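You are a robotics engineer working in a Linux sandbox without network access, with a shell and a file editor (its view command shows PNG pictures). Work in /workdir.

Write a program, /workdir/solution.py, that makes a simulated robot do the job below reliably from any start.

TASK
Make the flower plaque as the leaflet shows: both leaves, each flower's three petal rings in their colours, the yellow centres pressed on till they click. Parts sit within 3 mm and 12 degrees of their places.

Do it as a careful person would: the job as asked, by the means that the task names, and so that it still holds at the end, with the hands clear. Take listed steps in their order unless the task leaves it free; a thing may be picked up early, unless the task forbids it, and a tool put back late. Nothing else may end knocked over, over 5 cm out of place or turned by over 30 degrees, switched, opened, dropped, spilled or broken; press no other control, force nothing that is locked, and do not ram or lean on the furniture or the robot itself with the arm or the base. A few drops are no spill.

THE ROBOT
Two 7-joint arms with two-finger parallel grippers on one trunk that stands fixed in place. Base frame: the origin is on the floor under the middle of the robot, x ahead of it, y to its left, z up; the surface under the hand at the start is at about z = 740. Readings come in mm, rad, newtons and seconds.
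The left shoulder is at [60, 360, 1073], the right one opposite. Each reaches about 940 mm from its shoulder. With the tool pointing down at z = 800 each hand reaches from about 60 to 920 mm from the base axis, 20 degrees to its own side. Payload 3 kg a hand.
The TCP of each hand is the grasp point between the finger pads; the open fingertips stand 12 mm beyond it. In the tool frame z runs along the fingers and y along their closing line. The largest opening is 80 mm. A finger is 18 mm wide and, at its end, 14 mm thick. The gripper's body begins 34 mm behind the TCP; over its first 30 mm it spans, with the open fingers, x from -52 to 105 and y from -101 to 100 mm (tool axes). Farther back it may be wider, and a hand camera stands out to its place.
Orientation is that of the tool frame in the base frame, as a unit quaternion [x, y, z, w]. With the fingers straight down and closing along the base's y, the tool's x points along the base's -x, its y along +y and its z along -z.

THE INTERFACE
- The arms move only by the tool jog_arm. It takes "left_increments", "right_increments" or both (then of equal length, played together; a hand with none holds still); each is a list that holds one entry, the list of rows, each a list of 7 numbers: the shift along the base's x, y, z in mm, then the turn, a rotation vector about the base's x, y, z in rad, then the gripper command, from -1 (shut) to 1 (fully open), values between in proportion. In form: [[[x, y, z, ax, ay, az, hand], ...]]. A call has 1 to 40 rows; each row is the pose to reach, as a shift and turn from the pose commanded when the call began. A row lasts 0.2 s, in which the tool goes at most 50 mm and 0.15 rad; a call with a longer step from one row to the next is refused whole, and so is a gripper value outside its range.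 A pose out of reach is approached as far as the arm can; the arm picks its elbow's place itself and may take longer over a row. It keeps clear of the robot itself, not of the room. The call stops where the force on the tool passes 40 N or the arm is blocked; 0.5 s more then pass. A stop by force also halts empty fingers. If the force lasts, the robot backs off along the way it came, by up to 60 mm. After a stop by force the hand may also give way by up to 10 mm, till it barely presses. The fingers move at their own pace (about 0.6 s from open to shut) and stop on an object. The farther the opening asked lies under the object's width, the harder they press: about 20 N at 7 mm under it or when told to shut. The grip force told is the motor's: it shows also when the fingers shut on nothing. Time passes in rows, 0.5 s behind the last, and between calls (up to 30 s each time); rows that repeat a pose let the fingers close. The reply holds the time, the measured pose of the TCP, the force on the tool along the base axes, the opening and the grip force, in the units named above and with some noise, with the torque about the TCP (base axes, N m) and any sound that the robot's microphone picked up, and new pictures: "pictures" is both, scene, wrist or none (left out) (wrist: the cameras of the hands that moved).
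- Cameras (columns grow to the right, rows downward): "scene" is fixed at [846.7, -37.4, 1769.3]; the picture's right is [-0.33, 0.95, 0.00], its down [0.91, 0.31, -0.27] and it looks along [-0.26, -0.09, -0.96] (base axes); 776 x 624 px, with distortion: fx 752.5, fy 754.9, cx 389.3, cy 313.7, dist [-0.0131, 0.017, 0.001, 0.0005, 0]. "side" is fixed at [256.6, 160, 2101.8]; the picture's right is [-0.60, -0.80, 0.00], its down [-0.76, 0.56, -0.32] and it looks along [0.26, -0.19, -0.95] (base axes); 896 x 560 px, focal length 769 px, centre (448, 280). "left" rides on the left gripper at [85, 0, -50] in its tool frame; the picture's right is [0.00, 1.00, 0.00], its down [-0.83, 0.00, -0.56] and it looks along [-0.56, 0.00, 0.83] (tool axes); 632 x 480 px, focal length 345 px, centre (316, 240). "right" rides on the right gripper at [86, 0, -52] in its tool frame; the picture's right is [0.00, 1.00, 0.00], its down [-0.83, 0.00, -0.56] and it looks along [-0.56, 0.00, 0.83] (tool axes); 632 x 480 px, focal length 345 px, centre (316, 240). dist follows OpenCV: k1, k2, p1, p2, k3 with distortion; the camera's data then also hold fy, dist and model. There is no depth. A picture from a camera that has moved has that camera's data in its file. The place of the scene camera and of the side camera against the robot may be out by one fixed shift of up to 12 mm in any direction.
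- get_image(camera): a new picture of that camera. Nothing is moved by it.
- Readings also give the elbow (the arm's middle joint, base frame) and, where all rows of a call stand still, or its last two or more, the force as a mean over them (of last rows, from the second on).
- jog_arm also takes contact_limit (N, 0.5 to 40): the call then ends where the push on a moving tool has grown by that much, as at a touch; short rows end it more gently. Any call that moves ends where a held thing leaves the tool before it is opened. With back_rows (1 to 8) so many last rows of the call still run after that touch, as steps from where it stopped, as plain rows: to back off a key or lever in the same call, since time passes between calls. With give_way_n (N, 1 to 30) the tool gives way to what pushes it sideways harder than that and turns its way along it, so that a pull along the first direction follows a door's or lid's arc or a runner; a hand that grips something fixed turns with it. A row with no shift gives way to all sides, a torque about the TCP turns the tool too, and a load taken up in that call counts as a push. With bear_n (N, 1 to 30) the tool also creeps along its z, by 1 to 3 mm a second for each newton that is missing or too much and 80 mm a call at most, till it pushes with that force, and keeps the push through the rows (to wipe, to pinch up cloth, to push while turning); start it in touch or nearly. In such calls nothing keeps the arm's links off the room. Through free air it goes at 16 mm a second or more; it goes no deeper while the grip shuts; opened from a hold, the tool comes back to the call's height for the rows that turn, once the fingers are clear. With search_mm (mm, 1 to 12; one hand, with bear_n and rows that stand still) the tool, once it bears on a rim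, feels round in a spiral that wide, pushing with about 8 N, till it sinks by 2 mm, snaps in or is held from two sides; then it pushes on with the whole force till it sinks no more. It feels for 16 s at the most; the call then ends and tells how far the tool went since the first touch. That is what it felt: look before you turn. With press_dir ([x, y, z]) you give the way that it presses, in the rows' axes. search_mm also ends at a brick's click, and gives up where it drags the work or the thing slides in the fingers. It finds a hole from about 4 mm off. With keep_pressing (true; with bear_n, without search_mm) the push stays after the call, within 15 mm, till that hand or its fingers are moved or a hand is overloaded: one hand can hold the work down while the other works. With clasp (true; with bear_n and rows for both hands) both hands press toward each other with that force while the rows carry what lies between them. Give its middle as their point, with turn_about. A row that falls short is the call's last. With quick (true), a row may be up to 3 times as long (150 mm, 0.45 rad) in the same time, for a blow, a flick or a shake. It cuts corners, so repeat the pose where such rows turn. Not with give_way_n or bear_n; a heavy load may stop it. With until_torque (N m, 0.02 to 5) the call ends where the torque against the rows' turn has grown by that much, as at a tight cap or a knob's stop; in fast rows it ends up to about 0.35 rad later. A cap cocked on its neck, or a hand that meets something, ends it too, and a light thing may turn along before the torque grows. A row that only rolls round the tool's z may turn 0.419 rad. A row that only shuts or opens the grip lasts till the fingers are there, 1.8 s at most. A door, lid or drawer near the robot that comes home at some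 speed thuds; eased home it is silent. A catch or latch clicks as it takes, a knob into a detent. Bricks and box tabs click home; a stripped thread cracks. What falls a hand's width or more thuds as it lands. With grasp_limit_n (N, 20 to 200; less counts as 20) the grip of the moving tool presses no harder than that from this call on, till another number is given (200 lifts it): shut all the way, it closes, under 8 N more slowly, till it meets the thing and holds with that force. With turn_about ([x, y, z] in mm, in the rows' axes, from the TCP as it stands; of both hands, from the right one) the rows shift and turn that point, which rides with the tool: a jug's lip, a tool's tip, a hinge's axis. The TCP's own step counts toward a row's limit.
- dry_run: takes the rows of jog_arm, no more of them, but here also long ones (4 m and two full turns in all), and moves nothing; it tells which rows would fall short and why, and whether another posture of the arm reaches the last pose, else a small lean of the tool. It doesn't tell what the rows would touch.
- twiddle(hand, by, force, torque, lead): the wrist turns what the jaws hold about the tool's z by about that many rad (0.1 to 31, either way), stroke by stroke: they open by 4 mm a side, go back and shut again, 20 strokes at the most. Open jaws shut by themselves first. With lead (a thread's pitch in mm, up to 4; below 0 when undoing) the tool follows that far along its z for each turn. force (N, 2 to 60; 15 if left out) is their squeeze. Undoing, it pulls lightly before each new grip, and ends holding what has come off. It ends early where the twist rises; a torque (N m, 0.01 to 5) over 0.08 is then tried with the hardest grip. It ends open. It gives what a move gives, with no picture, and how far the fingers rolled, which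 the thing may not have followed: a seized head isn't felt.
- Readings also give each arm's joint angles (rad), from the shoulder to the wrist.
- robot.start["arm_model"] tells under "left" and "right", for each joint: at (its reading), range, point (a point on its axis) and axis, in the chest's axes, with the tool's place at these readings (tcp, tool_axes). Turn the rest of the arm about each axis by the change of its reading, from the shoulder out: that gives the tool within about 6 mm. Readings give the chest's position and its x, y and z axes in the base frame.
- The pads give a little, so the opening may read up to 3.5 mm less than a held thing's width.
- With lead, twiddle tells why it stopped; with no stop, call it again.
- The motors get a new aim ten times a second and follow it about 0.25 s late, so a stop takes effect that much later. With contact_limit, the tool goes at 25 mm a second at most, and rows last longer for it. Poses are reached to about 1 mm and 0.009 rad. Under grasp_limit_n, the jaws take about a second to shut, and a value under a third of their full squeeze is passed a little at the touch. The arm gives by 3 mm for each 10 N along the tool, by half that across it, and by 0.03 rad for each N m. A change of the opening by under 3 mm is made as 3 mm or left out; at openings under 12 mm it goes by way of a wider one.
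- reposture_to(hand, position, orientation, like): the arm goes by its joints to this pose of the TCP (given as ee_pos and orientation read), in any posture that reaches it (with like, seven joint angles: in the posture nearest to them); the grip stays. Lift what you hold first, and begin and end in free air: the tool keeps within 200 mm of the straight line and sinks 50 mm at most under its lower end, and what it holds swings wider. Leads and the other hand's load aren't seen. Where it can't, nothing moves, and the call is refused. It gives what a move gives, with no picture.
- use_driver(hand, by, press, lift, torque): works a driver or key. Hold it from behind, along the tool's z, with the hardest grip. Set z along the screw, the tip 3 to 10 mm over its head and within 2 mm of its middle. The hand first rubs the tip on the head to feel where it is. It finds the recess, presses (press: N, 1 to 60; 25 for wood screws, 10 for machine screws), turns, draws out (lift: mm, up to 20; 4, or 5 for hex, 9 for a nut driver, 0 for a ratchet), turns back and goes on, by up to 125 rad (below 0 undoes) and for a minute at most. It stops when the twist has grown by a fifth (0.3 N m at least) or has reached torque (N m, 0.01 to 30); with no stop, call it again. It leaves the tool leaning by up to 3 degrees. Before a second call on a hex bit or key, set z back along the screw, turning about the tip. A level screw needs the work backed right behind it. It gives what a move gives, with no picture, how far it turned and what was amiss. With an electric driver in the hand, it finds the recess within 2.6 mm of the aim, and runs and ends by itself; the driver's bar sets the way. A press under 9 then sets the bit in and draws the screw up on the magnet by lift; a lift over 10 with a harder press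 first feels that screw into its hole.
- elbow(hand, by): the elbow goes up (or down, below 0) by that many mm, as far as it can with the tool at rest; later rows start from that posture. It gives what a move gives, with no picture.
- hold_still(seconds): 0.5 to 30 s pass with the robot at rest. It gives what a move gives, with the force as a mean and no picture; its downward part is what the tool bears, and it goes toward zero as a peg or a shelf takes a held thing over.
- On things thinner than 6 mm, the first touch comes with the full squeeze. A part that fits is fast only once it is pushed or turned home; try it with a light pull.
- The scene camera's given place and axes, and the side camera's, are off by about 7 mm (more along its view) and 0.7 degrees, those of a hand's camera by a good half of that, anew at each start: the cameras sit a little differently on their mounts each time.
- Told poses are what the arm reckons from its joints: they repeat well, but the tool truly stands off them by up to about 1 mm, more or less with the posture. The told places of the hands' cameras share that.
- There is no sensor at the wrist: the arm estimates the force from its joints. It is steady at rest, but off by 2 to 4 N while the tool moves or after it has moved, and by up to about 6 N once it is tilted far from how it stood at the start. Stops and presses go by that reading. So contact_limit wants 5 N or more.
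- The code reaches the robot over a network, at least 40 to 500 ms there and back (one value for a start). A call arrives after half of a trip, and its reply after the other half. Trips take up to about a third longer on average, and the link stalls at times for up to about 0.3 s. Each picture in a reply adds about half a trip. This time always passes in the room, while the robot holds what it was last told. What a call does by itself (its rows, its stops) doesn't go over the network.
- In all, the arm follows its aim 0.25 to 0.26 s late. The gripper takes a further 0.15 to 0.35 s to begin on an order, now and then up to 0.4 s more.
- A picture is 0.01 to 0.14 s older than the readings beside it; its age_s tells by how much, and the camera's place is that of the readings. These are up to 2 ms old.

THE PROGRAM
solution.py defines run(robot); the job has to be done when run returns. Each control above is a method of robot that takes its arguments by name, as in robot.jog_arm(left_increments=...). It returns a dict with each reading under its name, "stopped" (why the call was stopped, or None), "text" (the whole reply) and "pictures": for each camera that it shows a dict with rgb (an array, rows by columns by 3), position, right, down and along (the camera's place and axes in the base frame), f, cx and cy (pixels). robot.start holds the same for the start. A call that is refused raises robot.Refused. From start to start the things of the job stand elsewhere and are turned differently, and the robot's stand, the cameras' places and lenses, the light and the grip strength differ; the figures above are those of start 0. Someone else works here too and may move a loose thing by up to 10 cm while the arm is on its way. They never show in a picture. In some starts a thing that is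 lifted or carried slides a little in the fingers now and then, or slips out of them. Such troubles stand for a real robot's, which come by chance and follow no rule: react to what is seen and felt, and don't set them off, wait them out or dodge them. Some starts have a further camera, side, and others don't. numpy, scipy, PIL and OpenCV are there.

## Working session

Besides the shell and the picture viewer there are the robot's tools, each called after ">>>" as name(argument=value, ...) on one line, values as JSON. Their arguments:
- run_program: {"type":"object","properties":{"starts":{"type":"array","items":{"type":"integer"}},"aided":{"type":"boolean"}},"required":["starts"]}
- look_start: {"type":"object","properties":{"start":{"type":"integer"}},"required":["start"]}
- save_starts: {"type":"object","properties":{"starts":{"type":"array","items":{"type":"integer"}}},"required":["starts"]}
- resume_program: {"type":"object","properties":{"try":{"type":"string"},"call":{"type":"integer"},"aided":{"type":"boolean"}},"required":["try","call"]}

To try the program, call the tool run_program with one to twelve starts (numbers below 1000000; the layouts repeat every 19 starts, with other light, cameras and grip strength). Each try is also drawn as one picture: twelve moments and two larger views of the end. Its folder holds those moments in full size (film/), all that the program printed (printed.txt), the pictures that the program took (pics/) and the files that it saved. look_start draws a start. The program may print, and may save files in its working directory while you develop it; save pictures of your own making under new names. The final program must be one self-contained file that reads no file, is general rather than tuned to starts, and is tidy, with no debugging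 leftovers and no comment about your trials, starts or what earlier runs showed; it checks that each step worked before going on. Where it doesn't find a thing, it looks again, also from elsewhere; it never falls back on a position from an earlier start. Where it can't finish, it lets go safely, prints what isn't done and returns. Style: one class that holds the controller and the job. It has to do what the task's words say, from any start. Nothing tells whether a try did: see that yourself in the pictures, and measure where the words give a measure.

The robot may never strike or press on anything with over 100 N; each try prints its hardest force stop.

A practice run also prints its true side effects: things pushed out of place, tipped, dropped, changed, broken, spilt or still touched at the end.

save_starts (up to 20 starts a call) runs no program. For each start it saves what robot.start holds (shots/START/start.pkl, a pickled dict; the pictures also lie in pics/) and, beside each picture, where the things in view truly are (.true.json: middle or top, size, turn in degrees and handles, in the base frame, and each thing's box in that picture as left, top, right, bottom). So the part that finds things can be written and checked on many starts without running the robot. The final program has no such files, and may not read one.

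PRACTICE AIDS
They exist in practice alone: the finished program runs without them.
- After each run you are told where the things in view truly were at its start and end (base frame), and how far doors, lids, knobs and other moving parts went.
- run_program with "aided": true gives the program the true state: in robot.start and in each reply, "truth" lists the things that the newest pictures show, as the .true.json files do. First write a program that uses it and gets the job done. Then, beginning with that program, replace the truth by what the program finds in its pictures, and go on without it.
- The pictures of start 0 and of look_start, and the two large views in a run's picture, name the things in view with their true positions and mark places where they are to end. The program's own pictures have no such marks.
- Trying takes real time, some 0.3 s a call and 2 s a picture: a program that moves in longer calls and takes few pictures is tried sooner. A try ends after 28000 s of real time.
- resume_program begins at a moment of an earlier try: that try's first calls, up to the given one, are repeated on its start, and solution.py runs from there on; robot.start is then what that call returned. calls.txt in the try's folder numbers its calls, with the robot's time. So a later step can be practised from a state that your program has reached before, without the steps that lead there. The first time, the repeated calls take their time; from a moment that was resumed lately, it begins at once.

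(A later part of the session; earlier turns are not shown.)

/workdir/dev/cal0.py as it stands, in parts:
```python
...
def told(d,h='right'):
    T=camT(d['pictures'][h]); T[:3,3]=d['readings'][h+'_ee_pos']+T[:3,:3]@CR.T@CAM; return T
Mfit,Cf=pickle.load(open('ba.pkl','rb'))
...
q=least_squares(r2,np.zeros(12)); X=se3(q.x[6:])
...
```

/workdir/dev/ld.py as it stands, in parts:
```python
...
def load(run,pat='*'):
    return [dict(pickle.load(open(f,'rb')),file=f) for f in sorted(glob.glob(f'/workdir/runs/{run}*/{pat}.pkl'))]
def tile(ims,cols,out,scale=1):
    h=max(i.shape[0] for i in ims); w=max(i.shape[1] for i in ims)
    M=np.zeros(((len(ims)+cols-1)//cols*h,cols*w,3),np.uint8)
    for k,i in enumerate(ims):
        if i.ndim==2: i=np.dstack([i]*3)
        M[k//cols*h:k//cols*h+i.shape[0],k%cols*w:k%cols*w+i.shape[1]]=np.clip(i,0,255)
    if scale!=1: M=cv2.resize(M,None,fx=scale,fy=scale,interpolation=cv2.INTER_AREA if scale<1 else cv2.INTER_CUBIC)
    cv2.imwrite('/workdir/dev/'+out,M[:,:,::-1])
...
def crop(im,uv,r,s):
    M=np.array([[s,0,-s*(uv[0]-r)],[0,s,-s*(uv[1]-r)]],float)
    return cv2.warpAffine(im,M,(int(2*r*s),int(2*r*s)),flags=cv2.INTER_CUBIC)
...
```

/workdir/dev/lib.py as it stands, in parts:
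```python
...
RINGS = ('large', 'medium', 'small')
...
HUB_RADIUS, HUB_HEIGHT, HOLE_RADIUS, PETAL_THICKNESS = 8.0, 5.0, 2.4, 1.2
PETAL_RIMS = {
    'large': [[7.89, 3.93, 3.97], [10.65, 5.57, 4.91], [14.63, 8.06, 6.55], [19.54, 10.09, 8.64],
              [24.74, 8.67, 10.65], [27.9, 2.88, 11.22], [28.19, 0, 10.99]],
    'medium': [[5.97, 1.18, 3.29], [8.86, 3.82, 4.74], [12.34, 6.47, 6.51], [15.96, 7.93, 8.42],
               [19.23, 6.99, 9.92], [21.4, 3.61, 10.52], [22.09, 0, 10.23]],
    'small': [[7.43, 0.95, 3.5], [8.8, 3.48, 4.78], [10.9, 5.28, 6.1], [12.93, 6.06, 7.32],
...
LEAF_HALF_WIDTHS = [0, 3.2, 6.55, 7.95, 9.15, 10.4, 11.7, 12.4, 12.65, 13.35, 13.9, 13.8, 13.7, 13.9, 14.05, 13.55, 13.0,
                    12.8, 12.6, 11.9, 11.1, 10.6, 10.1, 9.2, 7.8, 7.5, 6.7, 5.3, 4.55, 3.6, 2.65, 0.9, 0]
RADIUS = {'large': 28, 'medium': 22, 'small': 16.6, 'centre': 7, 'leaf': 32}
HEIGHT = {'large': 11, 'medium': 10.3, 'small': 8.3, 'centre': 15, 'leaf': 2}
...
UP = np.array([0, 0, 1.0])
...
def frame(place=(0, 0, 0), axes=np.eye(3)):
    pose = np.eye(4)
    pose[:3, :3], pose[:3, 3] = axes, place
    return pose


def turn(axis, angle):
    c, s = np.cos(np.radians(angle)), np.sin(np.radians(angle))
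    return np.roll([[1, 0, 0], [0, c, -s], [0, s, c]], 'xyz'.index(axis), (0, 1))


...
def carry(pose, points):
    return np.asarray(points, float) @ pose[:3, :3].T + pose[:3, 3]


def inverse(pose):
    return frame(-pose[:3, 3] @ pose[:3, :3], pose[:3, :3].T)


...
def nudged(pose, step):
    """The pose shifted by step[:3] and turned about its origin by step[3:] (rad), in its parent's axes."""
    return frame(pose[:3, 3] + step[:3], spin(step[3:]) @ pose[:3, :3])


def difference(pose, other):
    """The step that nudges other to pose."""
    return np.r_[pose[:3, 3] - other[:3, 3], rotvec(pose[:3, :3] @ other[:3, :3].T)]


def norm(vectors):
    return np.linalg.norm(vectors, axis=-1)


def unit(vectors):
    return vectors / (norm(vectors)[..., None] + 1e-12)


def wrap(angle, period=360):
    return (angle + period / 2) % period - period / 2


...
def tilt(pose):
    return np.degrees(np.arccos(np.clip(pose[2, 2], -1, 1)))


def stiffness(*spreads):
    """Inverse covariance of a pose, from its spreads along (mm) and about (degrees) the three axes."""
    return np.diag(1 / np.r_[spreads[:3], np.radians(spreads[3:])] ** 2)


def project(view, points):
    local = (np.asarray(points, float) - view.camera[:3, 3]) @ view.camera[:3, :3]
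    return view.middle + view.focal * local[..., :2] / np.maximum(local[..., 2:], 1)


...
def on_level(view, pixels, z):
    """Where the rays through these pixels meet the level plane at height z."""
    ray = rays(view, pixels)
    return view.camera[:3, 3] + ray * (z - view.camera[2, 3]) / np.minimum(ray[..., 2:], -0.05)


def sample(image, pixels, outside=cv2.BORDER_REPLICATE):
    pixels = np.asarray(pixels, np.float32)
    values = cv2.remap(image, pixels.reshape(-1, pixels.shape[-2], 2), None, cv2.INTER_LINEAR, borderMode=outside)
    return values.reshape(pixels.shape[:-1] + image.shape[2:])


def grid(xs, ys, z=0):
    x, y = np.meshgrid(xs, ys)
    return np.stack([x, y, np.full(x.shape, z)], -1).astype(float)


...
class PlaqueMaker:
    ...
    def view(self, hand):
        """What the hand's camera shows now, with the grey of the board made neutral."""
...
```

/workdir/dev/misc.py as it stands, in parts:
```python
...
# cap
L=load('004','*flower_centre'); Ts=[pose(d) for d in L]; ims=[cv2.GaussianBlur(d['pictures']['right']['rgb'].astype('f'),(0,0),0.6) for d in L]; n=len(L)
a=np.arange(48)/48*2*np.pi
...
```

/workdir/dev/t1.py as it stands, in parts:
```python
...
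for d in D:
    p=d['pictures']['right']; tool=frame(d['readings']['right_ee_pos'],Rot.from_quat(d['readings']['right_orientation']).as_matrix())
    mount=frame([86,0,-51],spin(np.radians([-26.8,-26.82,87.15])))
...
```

>>> run_program(starts=[5,16], aided=true)

```text
start 5: the program ran to its end; ended at 166 s after 49 calls; force stops 0; side effects: none; picture: runs/007_start5/film.png
truly, at the start (base frame, mm): die-cut leaf middle [718.0, -125.0, 757.0], turned -87.0 degrees; die-cut leaf middle [718.0, -235.0, 757.0], turned -94.0 degrees; large pink petal ring middle [678.0, -507.0, 750.0], turned -118.0 degrees; large cream petal ring middle [516.0, 145.0, 752.0], turned -8.0 degrees; large purple petal ring middle [683.0, 26.0, 754.0], turned 129.0 degrees; medium cream petal ring middle [695.0, 138.0, 753.0], turned -126.0 degrees; medium purple petal ring middle [480.0, -174.0, 751.0], turned 146.0 degrees; medium pink petal ring middle [473.0, -508.0, 746.0], turned -61.0 degrees; small purple petal ring middle [755.0, -379.0, 752.0], turned -164.0 degrees; small pink petal ring middle [586.0, -4.0, 752.0], turned 110.0 degrees; small cream petal ring middle [516.0, -429.0, 752.0], turned -18.0 degrees; flower centre middle [502.0, -226.0, 755.0], turned 105.0 degrees; flower centre middle [524.0, 84.0, 755.0], turned 140.0 degrees; flower centre middle [464.0, -136.0, 747.0], turned -147.0 degrees; tag-shaped plaque middle [613.0, -180.0, 765.0], turned -90.0 degrees; flower project board middle [625.0, -180.0, 748.0], turned -90.0 degrees
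truly, at the end (base frame, mm): die-cut leaf middle [718.0, -125.0, 757.0], turned -87.0 degrees; die-cut leaf middle [718.0, -235.0, 757.0], turned -94.0 degrees; large pink petal ring middle [678.0, -507.0, 750.0], turned -118.0 degrees; large cream petal ring middle [516.0, 145.0, 752.0], turned -8.0 degrees; large purple petal ring middle [683.0, 26.0, 754.0], turned 129.0 degrees; medium cream petal ring middle [695.0, 138.0, 753.0], turned -126.0 degrees; medium purple petal ring middle [480.0, -174.0, 751.0], turned 146.0 degrees; medium pink petal ring middle [473.0, -508.0, 746.0], turned -61.0 degrees; small purple petal ring middle [755.0, -379.0, 752.0], turned -164.0 degrees; small pink petal ring middle [586.0, -4.0, 752.0], turned 110.0 degrees; small cream petal ring middle [516.0, -429.0, 752.0], turned -18.0 degrees; flower centre middle [502.0, -226.0, 755.0], turned 105.0 degrees; flower centre middle [524.0, 84.0, 755.0], turned 140.0 degrees; flower centre middle [464.0, -136.0, 747.0], turned -147.0 degrees
.0]}, {'name': 'large purple petal ring', 'centre': [683.0, 26.0, 754.0], 'size': [56.0, 52.0, 11.0], 'yaw': 129.0, 'tilt': 0, 'foot_top_z': [748.0, 759.0]}, {'name': 'medium cream petal ring', 'centre': [695.0, 138.0, 753.0], 'size': [44.0, 41.0, 10.0], 'yaw': -126.0, 'tilt': 0, 'foot_top_z': [748.0, 758.0]}, {'name': 'medium purple petal ring', 'centre': [480.0, -174.0, 751.0], 'size': [44.0, 41.0, 10.0], 'yaw': 146.0, 'tilt': 41, 'foot_top_z': [728.0, 774.0]}, {'name': 'medium pink petal ring', 'centre': [473.0, -508.0, 746.0], 'size': [44.0, 41.0, 10.0], 'yaw': -61.0, 'tilt': 6, 'foot_top_z': [738.0, 754.0]}, {'name': 'small purple petal ring', 'centre': [755.0, -379.0, 752.0], 'size': [33.0, 31.0, 8.0], 'yaw': -164.0, 'tilt': 0, 'foot_top_z':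 [748.0, 756.0]}, {'name': 'small pink petal ring', 'centre': [586.0, -4.0, 752.0], 'size': [33.0, 31.0, 8.0], 'yaw': 110.0, 'tilt': 0, 'foot_top_z': [748.0, 756.0]}, {'name': 'small cream petal ring', 'centre': [516.0, -429.0, 752.0], 'size': [33.0, 31.0, 8.0], 'yaw': -18.0, 'tilt': 0, 'foot_top_z': [748.0, 756.0]}, {'name': 'flower centre', 'centre': [502.0, -226.0, 755.0], 'size': [14.0, 14.0, 15.0], 'yaw': 105.0, 'tilt': 0, 'foot_top_z': [748.0, 763.0]}, {'name': 'flower centre', 'centre': [524.0, 84.0, 755.0], 'size': [14.0, 14.0, 15.0], 'yaw': 140.0, 'tilt': 0, 'foot_top_z': [748.0, 763.0]}, {'name': 'flower centre', 'centre': [464.0, -136.0, 747.0], 'size': [14.0, 14.0, 15.0], 'yaw': -147.0, 'tilt': 90, 'foot_top_z': [737.0, 757.0]}, {'name': 'tag-shaped plaque', 'centre': [613.0, -180.0, 765.0], 'size': [250.0, 112.0, 34.0], 'yaw': -90.0, 'tilt': 0, 'foot_top_z': [748.0, 782.0]}, {'name': 'flower project board', 'centre': [625.0, -180.0, 748.0], 'size': [640.0, 280.0, 16.0], 'yaw': -90.0, 'tilt': 0, 'foot_top_z': [740.0, 756.0]}], 'pictures': {}}
plaque [ 613.19 -179.77  760.01] [  0.05   0.08 -90.21] 47.0
left [ 84.5    0.5  -46.11] [-26.43 -26.58  87.4 ] [0.99 1.   1.  ]
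right [ 84.73   1.27 -45.64] [-27.03 -27.14  87.19] [0.99 1.   1.01]
left [554.58 119.9  935.39] [-0.08  0.    0.11] 81.10523722962904
left [686.81  99.08 942.09] [-0.11  0.52  0.31] 54.60062198853075
right [554.18 -70.87 935.55] [ 0.42 -0.23 -0.15] 76.66930765610044
right [ 553.44 -270.87  935.27] [ 0.06 -0.63 -0.17] 96.76072773085278
right [ 552.66 -480.87  934.97] [-0.56 -0.53 -0.47] 120.78415206154367
right [ 684.79 -458.61  941.69] [0.41 0.21 0.11] 23.03067682936654
right [ 685.53 -258.62  941.97] [0.07 0.52 0.03] 41.20627836692364

start 16: the program ran to its end; ended at 116 s after 38 calls; force stops 0; side effects: none; picture: runs/007_start16/film.png
truly, at the start (base frame, mm): die-cut leaf middle [818.0, -175.0, 757.0], turned -87.0 degrees; die-cut leaf middle [818.0, -285.0, 757.0], turned -94.0 degrees; large pink petal ring middle [674.0, -558.0, 750.0], turned 161.0 degrees; large cream petal ring middle [660.0, 51.0, 754.0], turned 43.0 degrees; large purple petal ring middle [821.0, -66.0, 754.0], turned 109.0 degrees; medium cream petal ring middle [869.0, 37.0, 751.0], turned 60.0 degrees; medium purple petal ring middle [784.0, -556.0, 750.0], turned 2.0 degrees; medium pink petal ring middle [857.0, -494.0, 753.0], turned 167.0 degrees; small purple petal ring middle [846.0, -372.0, 752.0], turned 105.0 degrees; small pink petal ring middle [750.0, -54.0, 752.0], turned -10.0 degrees; small cream petal ring middle [603.0, -541.0, 752.0], turned -90.0 degrees; flower centre middle [623.0, -87.0, 755.0], turned 67.0 degrees; flower centre middle [587.0, -225.0, 755.0], turned -180.0 degrees; flower centre middle [598.0, -494.0, 755.0], turned -56.0 degrees; tag-shaped plaque middle [713.0, -230.0, 765.0], turned -90.0 degrees;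 flower project board middle [725.0, -230.0, 748.0], turned -90.0 degrees
truly, at the end (base frame, mm): die-cut leaf middle [818.0, -175.0, 757.0], turned -87.0 degrees; die-cut leaf middle [818.0, -285.0, 757.0], turned -94.0 degrees; large pink petal ring middle [674.0, -558.0, 750.0], turned 161.0 degrees; large cream petal ring middle [660.0, 51.0, 754.0], turned 43.0 degrees; large purple petal ring middle [821.0, -66.0, 754.0], turned 109.0 degrees; medium cream petal ring middle [869.0, 37.0, 751.0], turned 60.0 degrees; medium purple petal ring middle [784.0, -556.0, 750.0], turned 2.0 degrees; medium pink petal ring middle [857.0, -494.0, 753.0], turned 167.0 degrees; small purple petal ring middle [846.0, -372.0, 752.0], turned 105.0 degrees; small pink petal ring middle [750.0, -54.0, 752.0], turned -10.0 degrees; small cream petal ring middle [603.0, -541.0, 752.0], turned -90.0 degrees; flower centre middle [623.0, -87.0, 755.0], turned 67.0 degrees; flower centre middle [587.0, -225.0, 755.0], turned -180.0 degrees; flower centre middle [598.0, -494.0, 755.0], turned -56.0 degrees
size': [56.0, 52.0, 11.0], 'yaw': 109.0, 'tilt': 0, 'foot_top_z': [748.0, 759.0]}, {'name': 'medium cream petal ring', 'centre': [869.0, 37.0, 751.0], 'size': [44.0, 41.0, 10.0], 'yaw': 60.0, 'tilt': 40, 'foot_top_z': [728.0, 774.0]}, {'name': 'medium purple petal ring', 'centre': [784.0, -556.0, 750.0], 'size': [44.0, 41.0, 10.0], 'yaw': 2.0, 'tilt': 39, 'foot_top_z': [732.0, 767.0]}, {'name': 'medium pink petal ring', 'centre': [857.0, -494.0, 753.0], 'size': [44.0, 41.0, 10.0], 'yaw': 167.0, 'tilt': 0, 'foot_top_z': [748.0, 758.0]}, {'name': 'small purple petal ring', 'centre': [846.0, -372.0, 752.0], 'size': [33.0, 31.0, 8.0], 'yaw': 105.0, 'tilt': 0, 'foot_top_z': [748.0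, 756.0]}, {'name': 'small pink petal ring', 'centre': [750.0, -54.0, 752.0], 'size': [33.0, 31.0, 8.0], 'yaw': -10.0, 'tilt': 0, 'foot_top_z': [748.0, 756.0]}, {'name': 'small cream petal ring', 'centre': [603.0, -541.0, 752.0], 'size': [33.0, 31.0, 8.0], 'yaw': -90.0, 'tilt': 0, 'foot_top_z': [748.0, 756.0]}, {'name': 'flower centre', 'centre': [623.0, -87.0, 755.0], 'size': [14.0, 14.0, 15.0], 'yaw': 67.0, 'tilt': 0, 'foot_top_z': [748.0, 763.0]}, {'name': 'flower centre', 'centre': [587.0, -225.0, 755.0], 'size': [14.0, 14.0, 15.0], 'yaw': -180.0, 'tilt': 0, 'foot_top_z': [748.0, 763.0]}, {'name': 'flower centre', 'centre': [598.0, -494.0, 755.0], 'size': [14.0, 14.0, 15.0], 'yaw': -56.0, 'tilt': 0, 'foot_top_z': [748.0, 763.0]}, {'name': 'tag-shaped plaque', 'centre': [713.0, -230.0, 765.0], 'size': [250.0, 112.0, 34.0], 'yaw': -90.0, 'tilt': 0, 'foot_top_z': [748.0, 782.0]}, {'name': 'flower project board', 'centre': [725.0, -230.0, 748.0], 'size': [640.0, 280.0, 16.0], 'yaw': -90.0, 'tilt': 0, 'foot_top_z': [740.0, 756.0]}], 'pictures': {}}
plaque [ 712.88 -229.82  759.9 ] [ -0.03   0.05 -89.97] 44.2
left [ 87.81  -3.73 -54.4 ] [-26.79 -26.61  87.21] [0.96 1.   1.03]
right [ 77.9   -0.12 -44.91] [-26.66 -27.57  87.16] [1.01 0.99 1.  ]
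left [654.97  73.77 926.3 ] [ 0.43  0.03 -0.3 ] 81.30844235399195
left [783.99  45.17 933.02] [-0.39 -0.07  0.08] 28.720758523470295
right [ 646.95 -119.84  937.3 ] [ 0.25 -0.06 -0.3 ] 84.74726262160507
right [ 647.05 -319.84  937.24] [-0.45 -0.16  0.26] 103.08654260348197
right [ 647.15 -529.84  937.17] [-0.25 -0.36  0.33] 123.13319228438976
right [ 792.03 -510.86  943.14] [0.17 0.46 0.16] 20.355210294982612
right [ 791.93 -310.86  943.21] [-0.03  0.46 -0.31] 35.84090969457145
right [ 791.83 -100.86  943.27] [ 0.47 -0.34 -0.17] 41.575485764411724
```

```bash
cd /workdir/dev; python - <<'E'
import re
t=open('../runs/007_start5/printed.txt').read()
for l in t.split('\n')[:2]: print(l[:l.index("'truth'")])
E
cat >> ld.py <<'E'
def views(run,pat='*'):
    import lib
    o=[]
    for d in load(run,'v'+pat):
        v=lib.Record(**d); v.image=cv2.GaussianBlur(v.rgb.astype(np.float32),(0,0),0.7)/v.white.astype(np.float32); v.n=int(os.path.basename(v.file)[1:4]); o.append(v)
    return o
E
cat > t2.py <<'E'
from ld import *
V=[v for v in views('007_start5') if v.tag=='survey']+[v for v in views('007_start16') if v.tag=='survey'][:2]
tile([v.rgb for v in V],3,'m1.png',0.85)
V=[v for v in views('007') if v.tag not in('','survey')]
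print([(v.n,v.tag) for v in V])
tile([v.rgb[90:310,206:426] for v in V],8,'m2.png')
E
python t2.py
```

```text
{'stopped': None, 'text': 'right hand would fall short: row 2 (row 2: the arm is stretched; short by 250.0 mm and 0.0 rad; no clear posture reaches the last pose from here)', 'right hand would fall short': 'row 2 (row 2: the arm is stretched; short by 250.0 mm and 0.0 rad; no clear posture reaches the last pose from here)', 
{'stopped': None, 'text': 'every row is in reach', 'every row is in reach': '', 
[(20, 'large pink petal ring'), (21, 'large pink petal ring'), (22, 'large pink petal ring'), (23, 'medium purple petal ring'), (24, 'medium purple petal ring'), (25, 'medium purple petal ring'), (26, 'small purple petal ring'), (27, 'flower centre'), (28, 'die-cut leaf'), (19, 'medium pink petal ring'), (20, 'medium pink petal ring'), (21, 'medium pink petal ring'), (22, 'large pink petal ring'), (23, 'large pink petal ring'), (24, 'large pink petal ring'), (25, 'small purple petal ring'), (26, 'medium purple petal ring'), (27, 'medium purple petal ring'), (28, 'medium purple petal ring'), (29, 'flower centre'), (30, 'flower centre'), (31, 'flower centre'), (32, 'die-cut leaf'), (33, 'large purple petal ring'), (34, 'flower centre'), (35, 'large cream petal ring'), (36, 'large cream petal ring'), (37, 'large cream petal ring')]
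```

View /workdir/dev/m1.png

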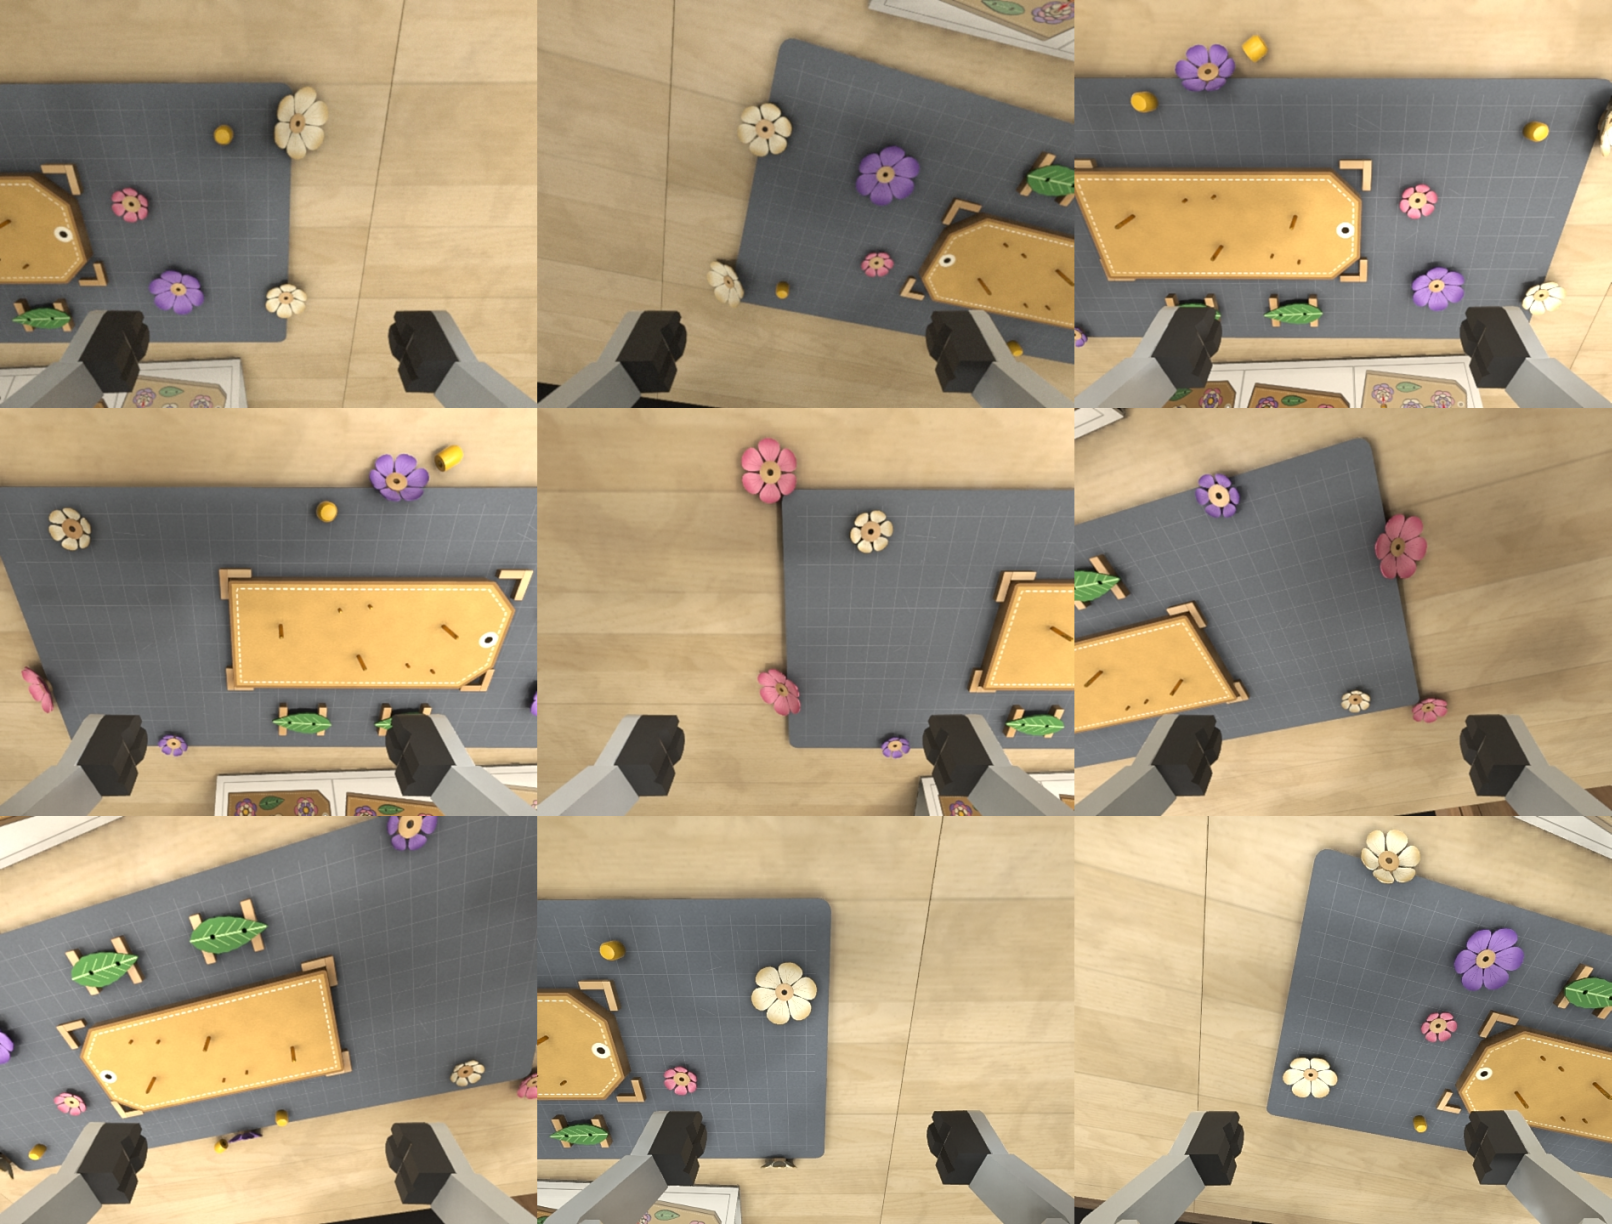

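View /workdir/dev/m2.png

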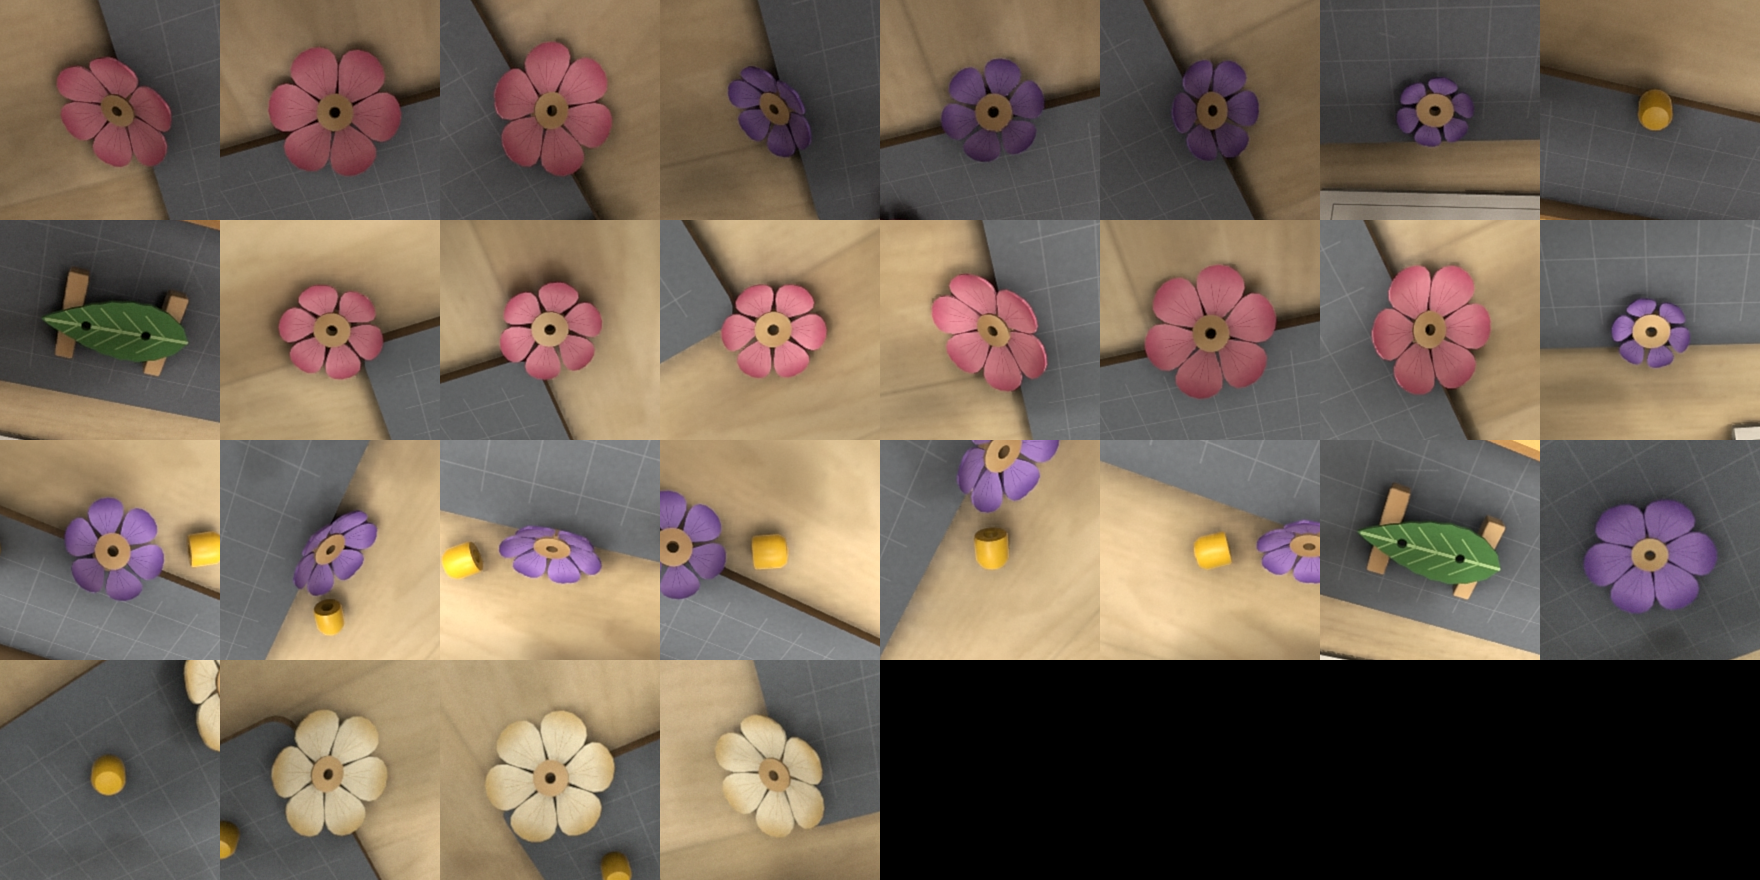

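```bash
cd /workdir/dev; cat > t2.py <<'E'
from ld import *
from lib import *
V={v.n:v for v in views('007_start5')}
ims=[crop(V[n].rgb,project(V[n],[464,-136,747]),28,7) for n in (26,27,28,29,30,31)]
ims+= [crop(V[34].rgb,project(V[34],[524,84,755]),28,7)]
L=load('006','*hover')[-1]; ims.append(crop(L['pictures']['right']['rgb'],(316,385),49,4))
tile(ims,4,'m1.png')
E
python t2.py
```

```text
(no output)
```

View /workdir/dev/m1.png

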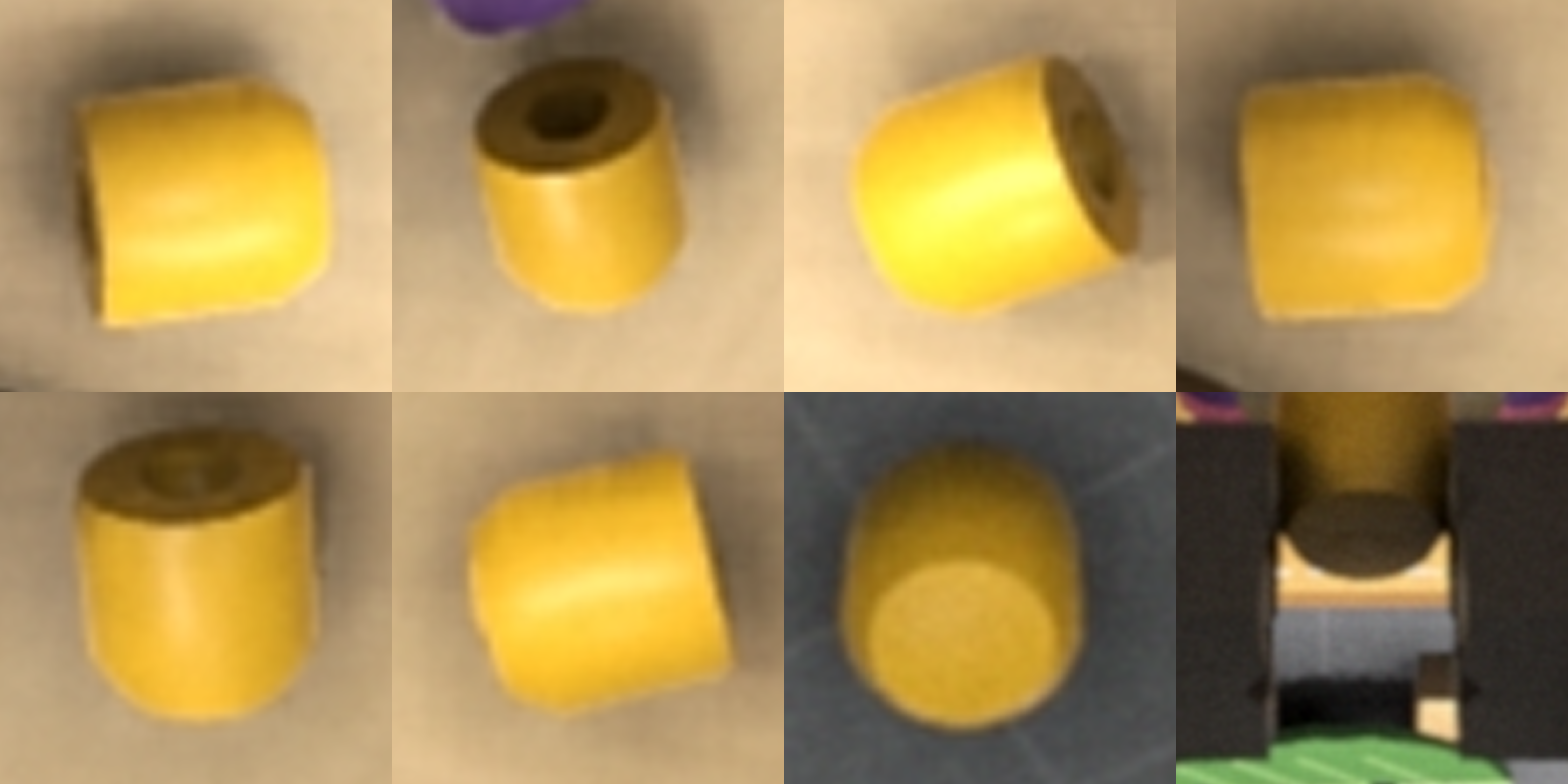

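```bash
cd /workdir/dev; cat > src/p3.py <<'E'
# ------------------------------------------------------------------------------------- seeing the parts
def circle(radius, z, count, x=0):
    """Points and tangents of a level circle."""
    angles = np.arange(count) * 2 * np.pi / count
    outward = np.c_[np.cos(angles), np.sin(angles), 0 * angles]
    return radius * outward + (x, 0, z), np.cross(UP, outward)


def joined(*curves):
    return tuple(np.concatenate(lists) for lists in zip(*curves))


@lru_cache
def rim(kind):
    """Points and tangents along the upper edge of a leaf, or of a ring's six petals, clockwise from above."""
    if kind == 'leaf':
        half = np.c_[np.arange(-32, 33, 2), LEAF_HALF_WIDTHS, np.full(33, HEIGHT['leaf'])]
        points, tangents = half[1:-1], unit(half[2:] - half[:-2])
        return joined((points, tangents), (points * (1, -1, 1), tangents * (-1, 1, 1)))
    half = np.array(PETAL_RIMS[kind])
    curve = CubicSpline(np.linspace(0, 1, 13), np.vstack([half, half[-2::-1] * (1, -1, 1)]))
    steps = np.linspace(0.02, 0.98, 25)
    steps = steps[norm(curve(steps)[:, :2]) > HUB_RADIUS + 0.8]
    return joined(*[(curve(steps) @ turn('z', a).T, unit(curve(steps, 1)) @ turn('z', a).T) for a in range(0, 360, 60)])


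def centre_outline(eye):
    """The edges that a flower centre shows: a cylinder with a hole below and a chamfer above."""
    radius, height = CENTRE[0], CENTRE[1]
    shoulder, top_radius = CENTRE[2], CENTRE[3]
    outward, tangents = circle(1, 0, 32)
    foot, waist, top = (outward * r + UP * z for r, z in ((radius, 0), (radius, shoulder), (top_radius, height)))
    wall_seen = ((eye - foot) * outward).sum(1) > 0
    chamfer_seen = ((eye - top) * (outward * (height - shoulder) + UP * (radius - top_radius))).sum(1) > 0
    curves = [(points[seen], tangents[seen]) for points, seen in (
        (foot, wall_seen | (eye[2] < 0)), (waist, wall_seen != chamfer_seen), (top, chamfer_seen | (eye[2] > height)))]
    if eye[2] < -0.3 * norm(eye):
        curves.append(circle(3, 0, 12))
    if norm(eye[:2]) > 0.25 * norm(eye):
        for side in -1, 1:
            angle = np.arctan2(eye[1], eye[0]) + side * np.arccos(radius / norm(eye[:2]))
            line = np.outer(np.linspace(1, shoulder - 1, 8), UP) + radius * np.array([np.cos(angle), np.sin(angle), 0])
            curves.append((line, np.tile(UP, (8, 1))))
    return joined(*curves)


def outline(kind, eye):
    """Points and tangents of the edges that a part shows to an eye, all in the part's frame."""
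    if kind == 'centre':
        return centre_outline(eye)
    points, tangents = rim(kind)
    flank_seen = (np.cross(UP, tangents) * (eye - points)).sum(1) > 0
    if kind == 'leaf':
        edge = points - np.outer(flank_seen, UP * HEIGHT['leaf']), tangents
        return joined(edge, circle(2.1, HEIGHT['leaf'], 8, -13), circle(2.1, HEIGHT['leaf'], 8, 13))
    edge = points - np.outer(flank_seen, UP * PETAL_THICKNESS), tangents
    face = HUB_HEIGHT * (eye[2] > 0)
    return joined(edge, circle(HUB_RADIUS, face, 30), circle(HOLE_RADIUS, face, 12))


def in_sight(view, points):
    """Which points lie in the picture and not behind a finger."""
    pixels = project(view, points)
    seen = ((pixels > 3) & (pixels < np.array(view.image.shape[1::-1]) - 4)).all(-1)
    eye, ends = carry(inverse(view.tool), view.camera[:3, 3]), carry(inverse(view.tool), points)
    for side in -1, 1:
        box = np.array([[-11, side * (view.jaws / 2 - 0.3), -45], [11, side * (view.jaws / 2 + 26), 13.5]])
        first, second = ((corner - eye) / (ends - eye + 1e-9) for corner in box)
        seen &= np.minimum(first, second).max(-1) > np.minimum(np.maximum(first, second).min(-1), 1)
    return seen


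def find_edges(view, pixels, normals, reach):
    """For each pixel the offset along its normal to the likeliest edge within reach, and that edge's contrast."""
    offsets = np.arange(-round(reach) - 2, round(reach) + 2.1, 0.5)
    across = normals[:, ::-1] * (1, -1)
    line = pixels[:, None] + offsets[:, None] * normals[:, None]
    profile = np.sqrt(np.maximum(sum(sample(view.image, line + k * across[:, None]) for k in (-1, 0, 1)) / 3, 0) + 4)
    slope, offsets = norm(profile[:, 2:] - profile[:, :-2]), offsets[2:-2]
    before, middle, after = slope[:, :-2], slope[:, 1:-1], slope[:, 2:]
    merit = np.sqrt(middle) * ((middle >= before) & (middle >= after)) * np.exp(-0.5 * (offsets / reach) ** 2)
    best = np.arange(len(pixels)), merit.argmax(1)
    fraction = 0.25 * (before - after)[best] / np.minimum((before - 2 * middle + after)[best], -1e-4)
    return offsets[best[1]] + np.clip(fraction, -0.5, 0.5), middle[best] * (merit[best] > 0)


def edge_errors(kind, view, pose, reach):
    """How far (mm) the picture's edges lie off the outline, how that changes with the pose, and their clearness."""
    points, tangents = outline(kind, carry(inverse(pose), view.camera[:3, 3]))
    points, tangents = carry(pose, points), tangents @ pose[:3, :3].T
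    seen = in_sight(view, points)
    if seen.sum() < 8:
        return np.zeros(0), np.zeros((0, 6)), np.zeros(0), 0.0
    points, tangents = points[seen], tangents[seen]
    outward = unit(np.cross(tangents, points - view.camera[:3, 3]))
    pixels = project(view, points)
    normals = unit(project(view, points + 0.01 * tangents) - pixels)[:, ::-1] * (1, -1)
    scale = ((project(view, points + 0.01 * outward) - pixels) * normals).sum(1) * 100
    offsets, contrast = find_edges(view, pixels, normals, max(1.2, reach * np.median(np.abs(scale))))
    slopes = np.c_[outward, np.cross(points - pose[:3, 3], outward)]
    return offsets / scale, slopes, np.clip((contrast - 0.1) / 0.35, 0, 1), seen.mean()


def fit_part(kind, views, pose, firmness, expected=None, reaches=(2.5, 1.8, 1.2, 0.8, 0.6, 0.5)):
    """Draws a part's outline onto the edges in the views, held to the expected pose by the given stiffness.

    The match is the share of the visible outline that then lies on an edge.
    """
    expected = pose if expected is None else expected
    for reach in reaches:
        errors, slopes, clearness = joined(*[edge_errors(kind, view, pose, reach)[:3] for view in views])
        step = np.zeros(6)
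        for _ in range(3):
            weights = clearness / (1 + ((errors - slopes @ step) / (0.45 * reach)) ** 2) / 0.5 ** 2
            step = np.linalg.solve(slopes.T * weights @ slopes + firmness,
                                   slopes.T * weights @ errors + firmness @ difference(expected, pose))
        pose = nudged(pose, step)
    last = [edge_errors(kind, view, pose, 0.5) for view in views]
    errors, _, clearness = joined(*[each[:3] for each in last])
    match = (clearness * np.exp(-0.5 * (errors / 0.35) ** 2)).sum() / max(len(errors), 1)
    return Record(kind=kind, colour=None, pose=pose, match=match, shown=max(each[3] for each in last), views=views)


def tint(view, points):
    """Median log ratios of red and of blue to green at those of these points that are in sight."""
    colours = np.log(sample(view.image, project(view, points)[None])[0] + 4)
    seen = in_sight(view, points)
    return np.median((colours[:, ::2] - colours[:, 1:2])[seen if seen.any() else ...], 0)


def petal_colour(part):
    middles = np.array(PETAL_RIMS[part.kind])[2:5] * (1, 0.3, 1)
    points = np.concatenate([middles * (1, side, 1) @ turn('z', a) for a in range(0, 360, 60) for side in (-1, 1)])
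    red, blue = np.mean([tint(view, carry(part.pose, points)) for view in part.views], 0)
    part.tint = red, blue
    if blue > 0.1 and blue > red:
        return 'purple'
    return 'pink' if red + blue > 0.22 else 'cream'


@lru_cache
def ring_templates(kind):
    """Orientations that a ring may lie in, and for each its outline about the middle of the hub's top."""
    leans = [(0, 0)] + [(lean, toward) for lean, count in ((15, 6), (28, 10), (41, 14))
                        for toward in np.arange(count) * 360 / count]
    axes = np.array([turn('z', toward) @ turn('y', lean) @ turn('z', yaw - toward)
                     for lean, toward in leans for yaw in range(0, 60, 5)])
    points, tangents = (each[::2] for each in joined(rim(kind), circle(HUB_RADIUS, HUB_HEIGHT, 24)))
    return axes, np.float32((points - UP * HUB_HEIGHT) @ axes.swapaxes(1, 2)), np.float32(tangents @ axes.swapaxes(1, 2))


def ring_at(view, hole):
    """The ring that best explains the edges round a dark spot, taken to be the hole in its hub."""
    sight = hole - view.camera[:3, 3]
    right = unit(np.cross(sight, view.camera[:3, 1]))
    plane = np.array([right, unit(np.cross(sight, right))])
    patch = sample(view.image, project(view, hole + grid(*[np.arange(-36, 36.1, 0.5)] * 2)[..., :2] @ plane))
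    dy, dx = np.gradient(np.sqrt(np.maximum(cv2.GaussianBlur(patch, (0, 0), 0.8), 0) + 4), axis=(0, 1))
    grain = np.dstack([(dx * dx - dy * dy).sum(2), 2 * (dx * dy).sum(2)]) / ((dx * dx + dy * dy).sum(2)[..., None] + 0.03)
    grain = cv2.GaussianBlur(grain.astype(np.float32), (0, 0), 1.2)
    guesses = []
    for kind in RINGS:
        axes, points, tangents = ring_templates(kind)
        nearer = 1 + points @ np.float32(sight / (sight @ sight))
        found = sample(grain, 72 + 2 * (points @ np.float32(plane.T)) / nearer[..., None])
        x, y = np.moveaxis(unit(tangents @ np.float32(plane.T)), -1, 0)
        scores = (found[..., 0] * (y * y - x * x) - found[..., 1] * 2 * x * y).mean(1)
        guesses += [(scores[k], kind, axes[k]) for k in np.argsort(-scores)[:3]]
    guesses.sort(key=lambda guess: -guess[0])
    fits = [fit_part(kind, [view], frame(hole - HUB_HEIGHT * axes[:, 2], axes), stiffness(10, 10, 2, 15, 15, 15))
            for score, kind, axes in guesses[:4] if score > max(0.15, 0.7 * guesses[0][0])]
    for fit in fits:
        fit.score = guesses[0][0]
    return max(fits, key=lambda fit: fit.match, default=None)


def centre_at(view, middle):
    """The flower centre, standing or lying, that best fits a yellow patch."""
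    stances = [np.eye(3), turn('y', 180)] + [turn('z', yaw) @ turn('y', 90) for yaw in range(0, 360, 30)]
    poses = [frame(middle - axes[:, 2] * HEIGHT['centre'] / 2, axes) for axes in stances]
    fits = [fit_part('centre', [view], pose, resting(pose, 3), reaches=(2, 1.2, 0.8, 0.5)) for pose in poses]
    return max(fits, key=lambda fit: fit.match + 0.05 * (tilt(fit.pose) < 10))


def leaf_at(view, middle, direction):
    poses = [frame(middle - UP * HEIGHT['leaf'], turn('z', direction + flip)) for flip in (0, 180)]
    fits = [fit_part('leaf', [view], pose @ frame((3, 0, 0)), resting(pose, 4)) for pose in poses]
    return max(fits, key=lambda fit: fit.match)


def resting(pose, height_spread):
    """The stiffness that keeps a part's height and tilt as they are, and lets it slide and turn."""
    return stiffness(20, 20, height_spread, 1, 1, 30)


def blobs(mask, least, most):
    count, labels, boxes, _ = cv2.connectedComponentsWithStats(mask.astype(np.uint8))
    return [np.argwhere(labels == k) for k in range(1, count) if least <= boxes[k, 4] <= most]


def find_parts(view, ground, kinds):
    """The parts of these kinds in a view. ground is a 1 mm grid of the points of the surface they may lie on."""
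    top = np.maximum(sample(view.image, project(view, ground + 6 * UP), cv2.BORDER_CONSTANT), 0) + 4
    red, green, blue = np.log(top).transpose(2, 0, 1)
    parts = []

    def lifted(cells, by):
        place = ground[cells[:, 0], cells[:, 1]].mean(0)
        return on_level(view, project(view, place + 6 * UP), place[2] + by)

    if set(kinds) & set(RINGS):
        light = cv2.GaussianBlur(red + green, (0, 0), 0.6) / 2
        around = [np.roll(light, step, (0, 1)) for step in np.round(circle(4.6, 0, 10)[0][:, :2]).astype(int)]
        depth = (np.sort(around, 0)[1] - light) * (cv2.blur(red - blue, (9, 9)) > 0.15)
        spots = np.argwhere((depth > 0.2) & (depth == cv2.dilate(depth, np.ones((7, 7)))))
        for row, column in sorted(spots, key=lambda spot: -depth[tuple(spot)])[:40]:
            corner = np.maximum([row - 3, column - 3], 0)
            cells = np.argwhere(depth[corner[0]:row + 4, corner[1]:column + 4] > 0.5 * depth[row, column]) + corner
            hole = lifted(cells, 4)
            if not any(norm(part.pose[:2, 3] - hole[:2]) < RADIUS[part.kind] and part.match > 0.55 for part in parts):
                parts += filter(None, [ring_at(view, hole)])
        for part in parts:
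            part.colour = petal_colour(part)
    if 'centre' in kinds:
        yellow = (green - blue > 0.85) & (red > green - 0.05) & (red - green < 0.6)
        yellow = cv2.morphologyEx(yellow.astype(np.uint8), cv2.MORPH_OPEN, cv2.getStructuringElement(cv2.MORPH_ELLIPSE, (7, 7)))
        parts += [centre_at(view, lifted(cells, 6)) for cells in blobs(yellow, 80, 600)]
    if 'leaf' in kinds:
        leafy = cv2.morphologyEx(np.uint8((green - red > 0.15) & (green - blue > 0.25)), cv2.MORPH_CLOSE, np.ones((5, 5)))
        for cells in blobs(leafy, 600, 2000):
            points = ground[cells[:, 0], cells[:, 1], :2]
            along = np.linalg.eigh(np.cov(points.T))[1][:, 1]
            parts.append(leaf_at(view, lifted(cells, 8), np.degrees(np.arctan2(along[1], along[0]))))
    return parts


CENTRE = [7, 15, 12, 5.6]


E
cat > mk.sh <<'E'
#!/bin/sh
cd /workdir/dev; cat src/p1.py src/p2.py src/p3.py src/p4.py src/p5.py > lib.py
[ -n "$1" ] && cat lib.py wrap.py $1 > ../solution.py
true
E
chmod +x mk.sh; ./mk.sh
cat >> ld.py <<'E'
def draw(v,parts,im=None,s=1):
    import lib
    im=cv2.resize(v.rgb,None,fx=s,fy=s,interpolation=cv2.INTER_CUBIC) if im is None else im
    for p in parts:
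        P=lib.carry(p.pose,lib.outline(p.kind,lib.carry(lib.inverse(p.pose),v.camera[:3,3]))[0])
        for u,ok in zip(lib.project(v,P),lib.in_sight(v,P)): cv2.circle(im,tuple(np.round((u+.5)*s-.5).astype(int)),int(s>2),(0,255,255) if ok else (255,0,0),-1)
    return im
def drawcrop(v,p,r=None,size=260):
    import lib
    c=lib.project(v,lib.carry(p.pose,[0,0,5])); r=r or (lib.RADIUS[p.kind]+7)*v.focal/lib.norm(p.pose[:3,3]-v.camera[:3,3]); s=size/2/r
    im=crop(v.rgb,c,r,s)
    P=lib.carry(p.pose,lib.outline(p.kind,lib.carry(lib.inverse(p.pose),v.camera[:3,3]))[0])
    for u,ok in zip(lib.project(v,P),lib.in_sight(v,P)): cv2.circle(im,tuple(np.round((u-c+r)*s).astype(int)),1,(0,255,255) if ok else (255,0,0),-1)
    return im
def tname(p): return {'leaf':'die-cut leaf','centre':'flower centre'}.get(p.kind) or f'{p.kind} {p.colour} petal ring'
def mid(p):
    import lib
    return lib.carry(p.pose,[0,0,{'large':5.5,'medium':5,'small':4,'centre':7.5,'leaf':1}[p.kind]])
E
cat > t3.py <<'E'
from ld import *
import lib
from lib import *
import time
V={v.n:v for v in views('007_start5')}
vs=[V[n] for n in (26,27,28,29,30,31)]
p=centre_at(vs[4],np.array([464,-136,747.]))
p=fit_part('centre',vs,p.pose,stiffness(9,9,9,20,20,20)); print(p.match,mid(p),p.pose[:3,2])
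U=load('004','*flower_centre')
from cal0 import pose as cpose
us=[Record(image=cv2.GaussianBlur(d['pictures']['right']['rgb'].astype('f'),(0,0),.7),rgb=d['pictures']['right']['rgb'],focal=345.3,middle=np.array([316,240.]),camera=cpose(d),jaws=80,tool=frame(d['readings']['right_ee_pos'],Rot.from_quat(d['readings']['right_orientation']).as_matrix())) for d in U]
for name,ws,p0 in (('lying',vs,p.pose),('up',us,frame((577,-273,748)))):
  lib.CENTRE[:]=[7,15,12,5.6]
  for it in range(6):
    ps=[fit_part('centre',[w],fit_part('centre',ws,p0,stiffness(9,9,9,20,20,20)).pose,stiffness(.1,.1,.1,.3,.3,.3)) for w in ws]
    def cost(x):
        lib.CENTRE[:]=x
        e=[edge_errors('centre',w,q.pose,0.8) for w,q in zip(ws,ps)]
        return -np.mean(np.concatenate([c*np.exp(-.5*(r/.25)**2) for r,_,c,_ in e]))
    from scipy.optimize import minimize
    x0=np.array(lib.CENTRE,float)
    r=minimize(cost,x0,method='Nelder-Mead',options=dict(initial_simplex=x0+np.r_[np.zeros((1,4)),np.eye(4)*.3],maxfev=120)); cost(r.x)
    print(name,r.x,r.fun,ps[0].pose[:3,3])
  tile([drawcrop(w,q) for w,q in zip(ws,ps)],7,'m1.png' if name=='lying' else 'm2.png')
a=cv2.imread('m1.png');b=cv2.imread('m2.png'); cv2.imwrite('m1.png',np.vstack([a,b]))
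E
python t3.py
```

```text
0.5209077527438618 [ 464.009 -136.307  747.145] [-0.561  0.827  0.039]
lying [ 6.786 14.35  12.162  5.918] -0.5362751023334169 [ 468.277 -142.575  746.898]
lying [ 6.753 14.623 11.405  2.748] -0.6885271954219345 [ 468.212 -142.419  746.709]
lying [ 6.683 14.575 11.459  2.829] -0.7094714035116388 [ 468.095 -142.281  746.863]
lying [ 6.666 14.557 11.442  2.801] -0.7205215113057514 [ 468.101 -142.244  746.886]
lying [ 6.631 14.543 11.646  2.852] -0.7256886229333857 [ 468.099 -142.232  746.875]
lying [ 6.633 14.541 11.657  2.855] -0.7274568509525838 [ 468.127 -142.219  746.898]
up [ 7.309 14.886 11.915  5.616] -0.7457519461148301 [ 576.92  -272.805  747.386]
up [ 7.309 14.929 11.915  5.629] -0.7648543004508875 [ 576.965 -272.793  747.332]
up [ 7.322 14.903 11.81   5.645] -0.7639777518105471 [ 576.959 -272.792  747.297]
up [ 7.332 14.89  11.837  5.635] -0.7655216827743098 [ 576.957 -272.787  747.32 ]
up [ 7.326 14.882 11.888  5.644] -0.7647723749163704 [ 576.969 -272.782  747.324]
up [ 7.32  14.925 11.863  5.623] -0.7637597606298374 [ 576.961 -272.786  747.323]
```

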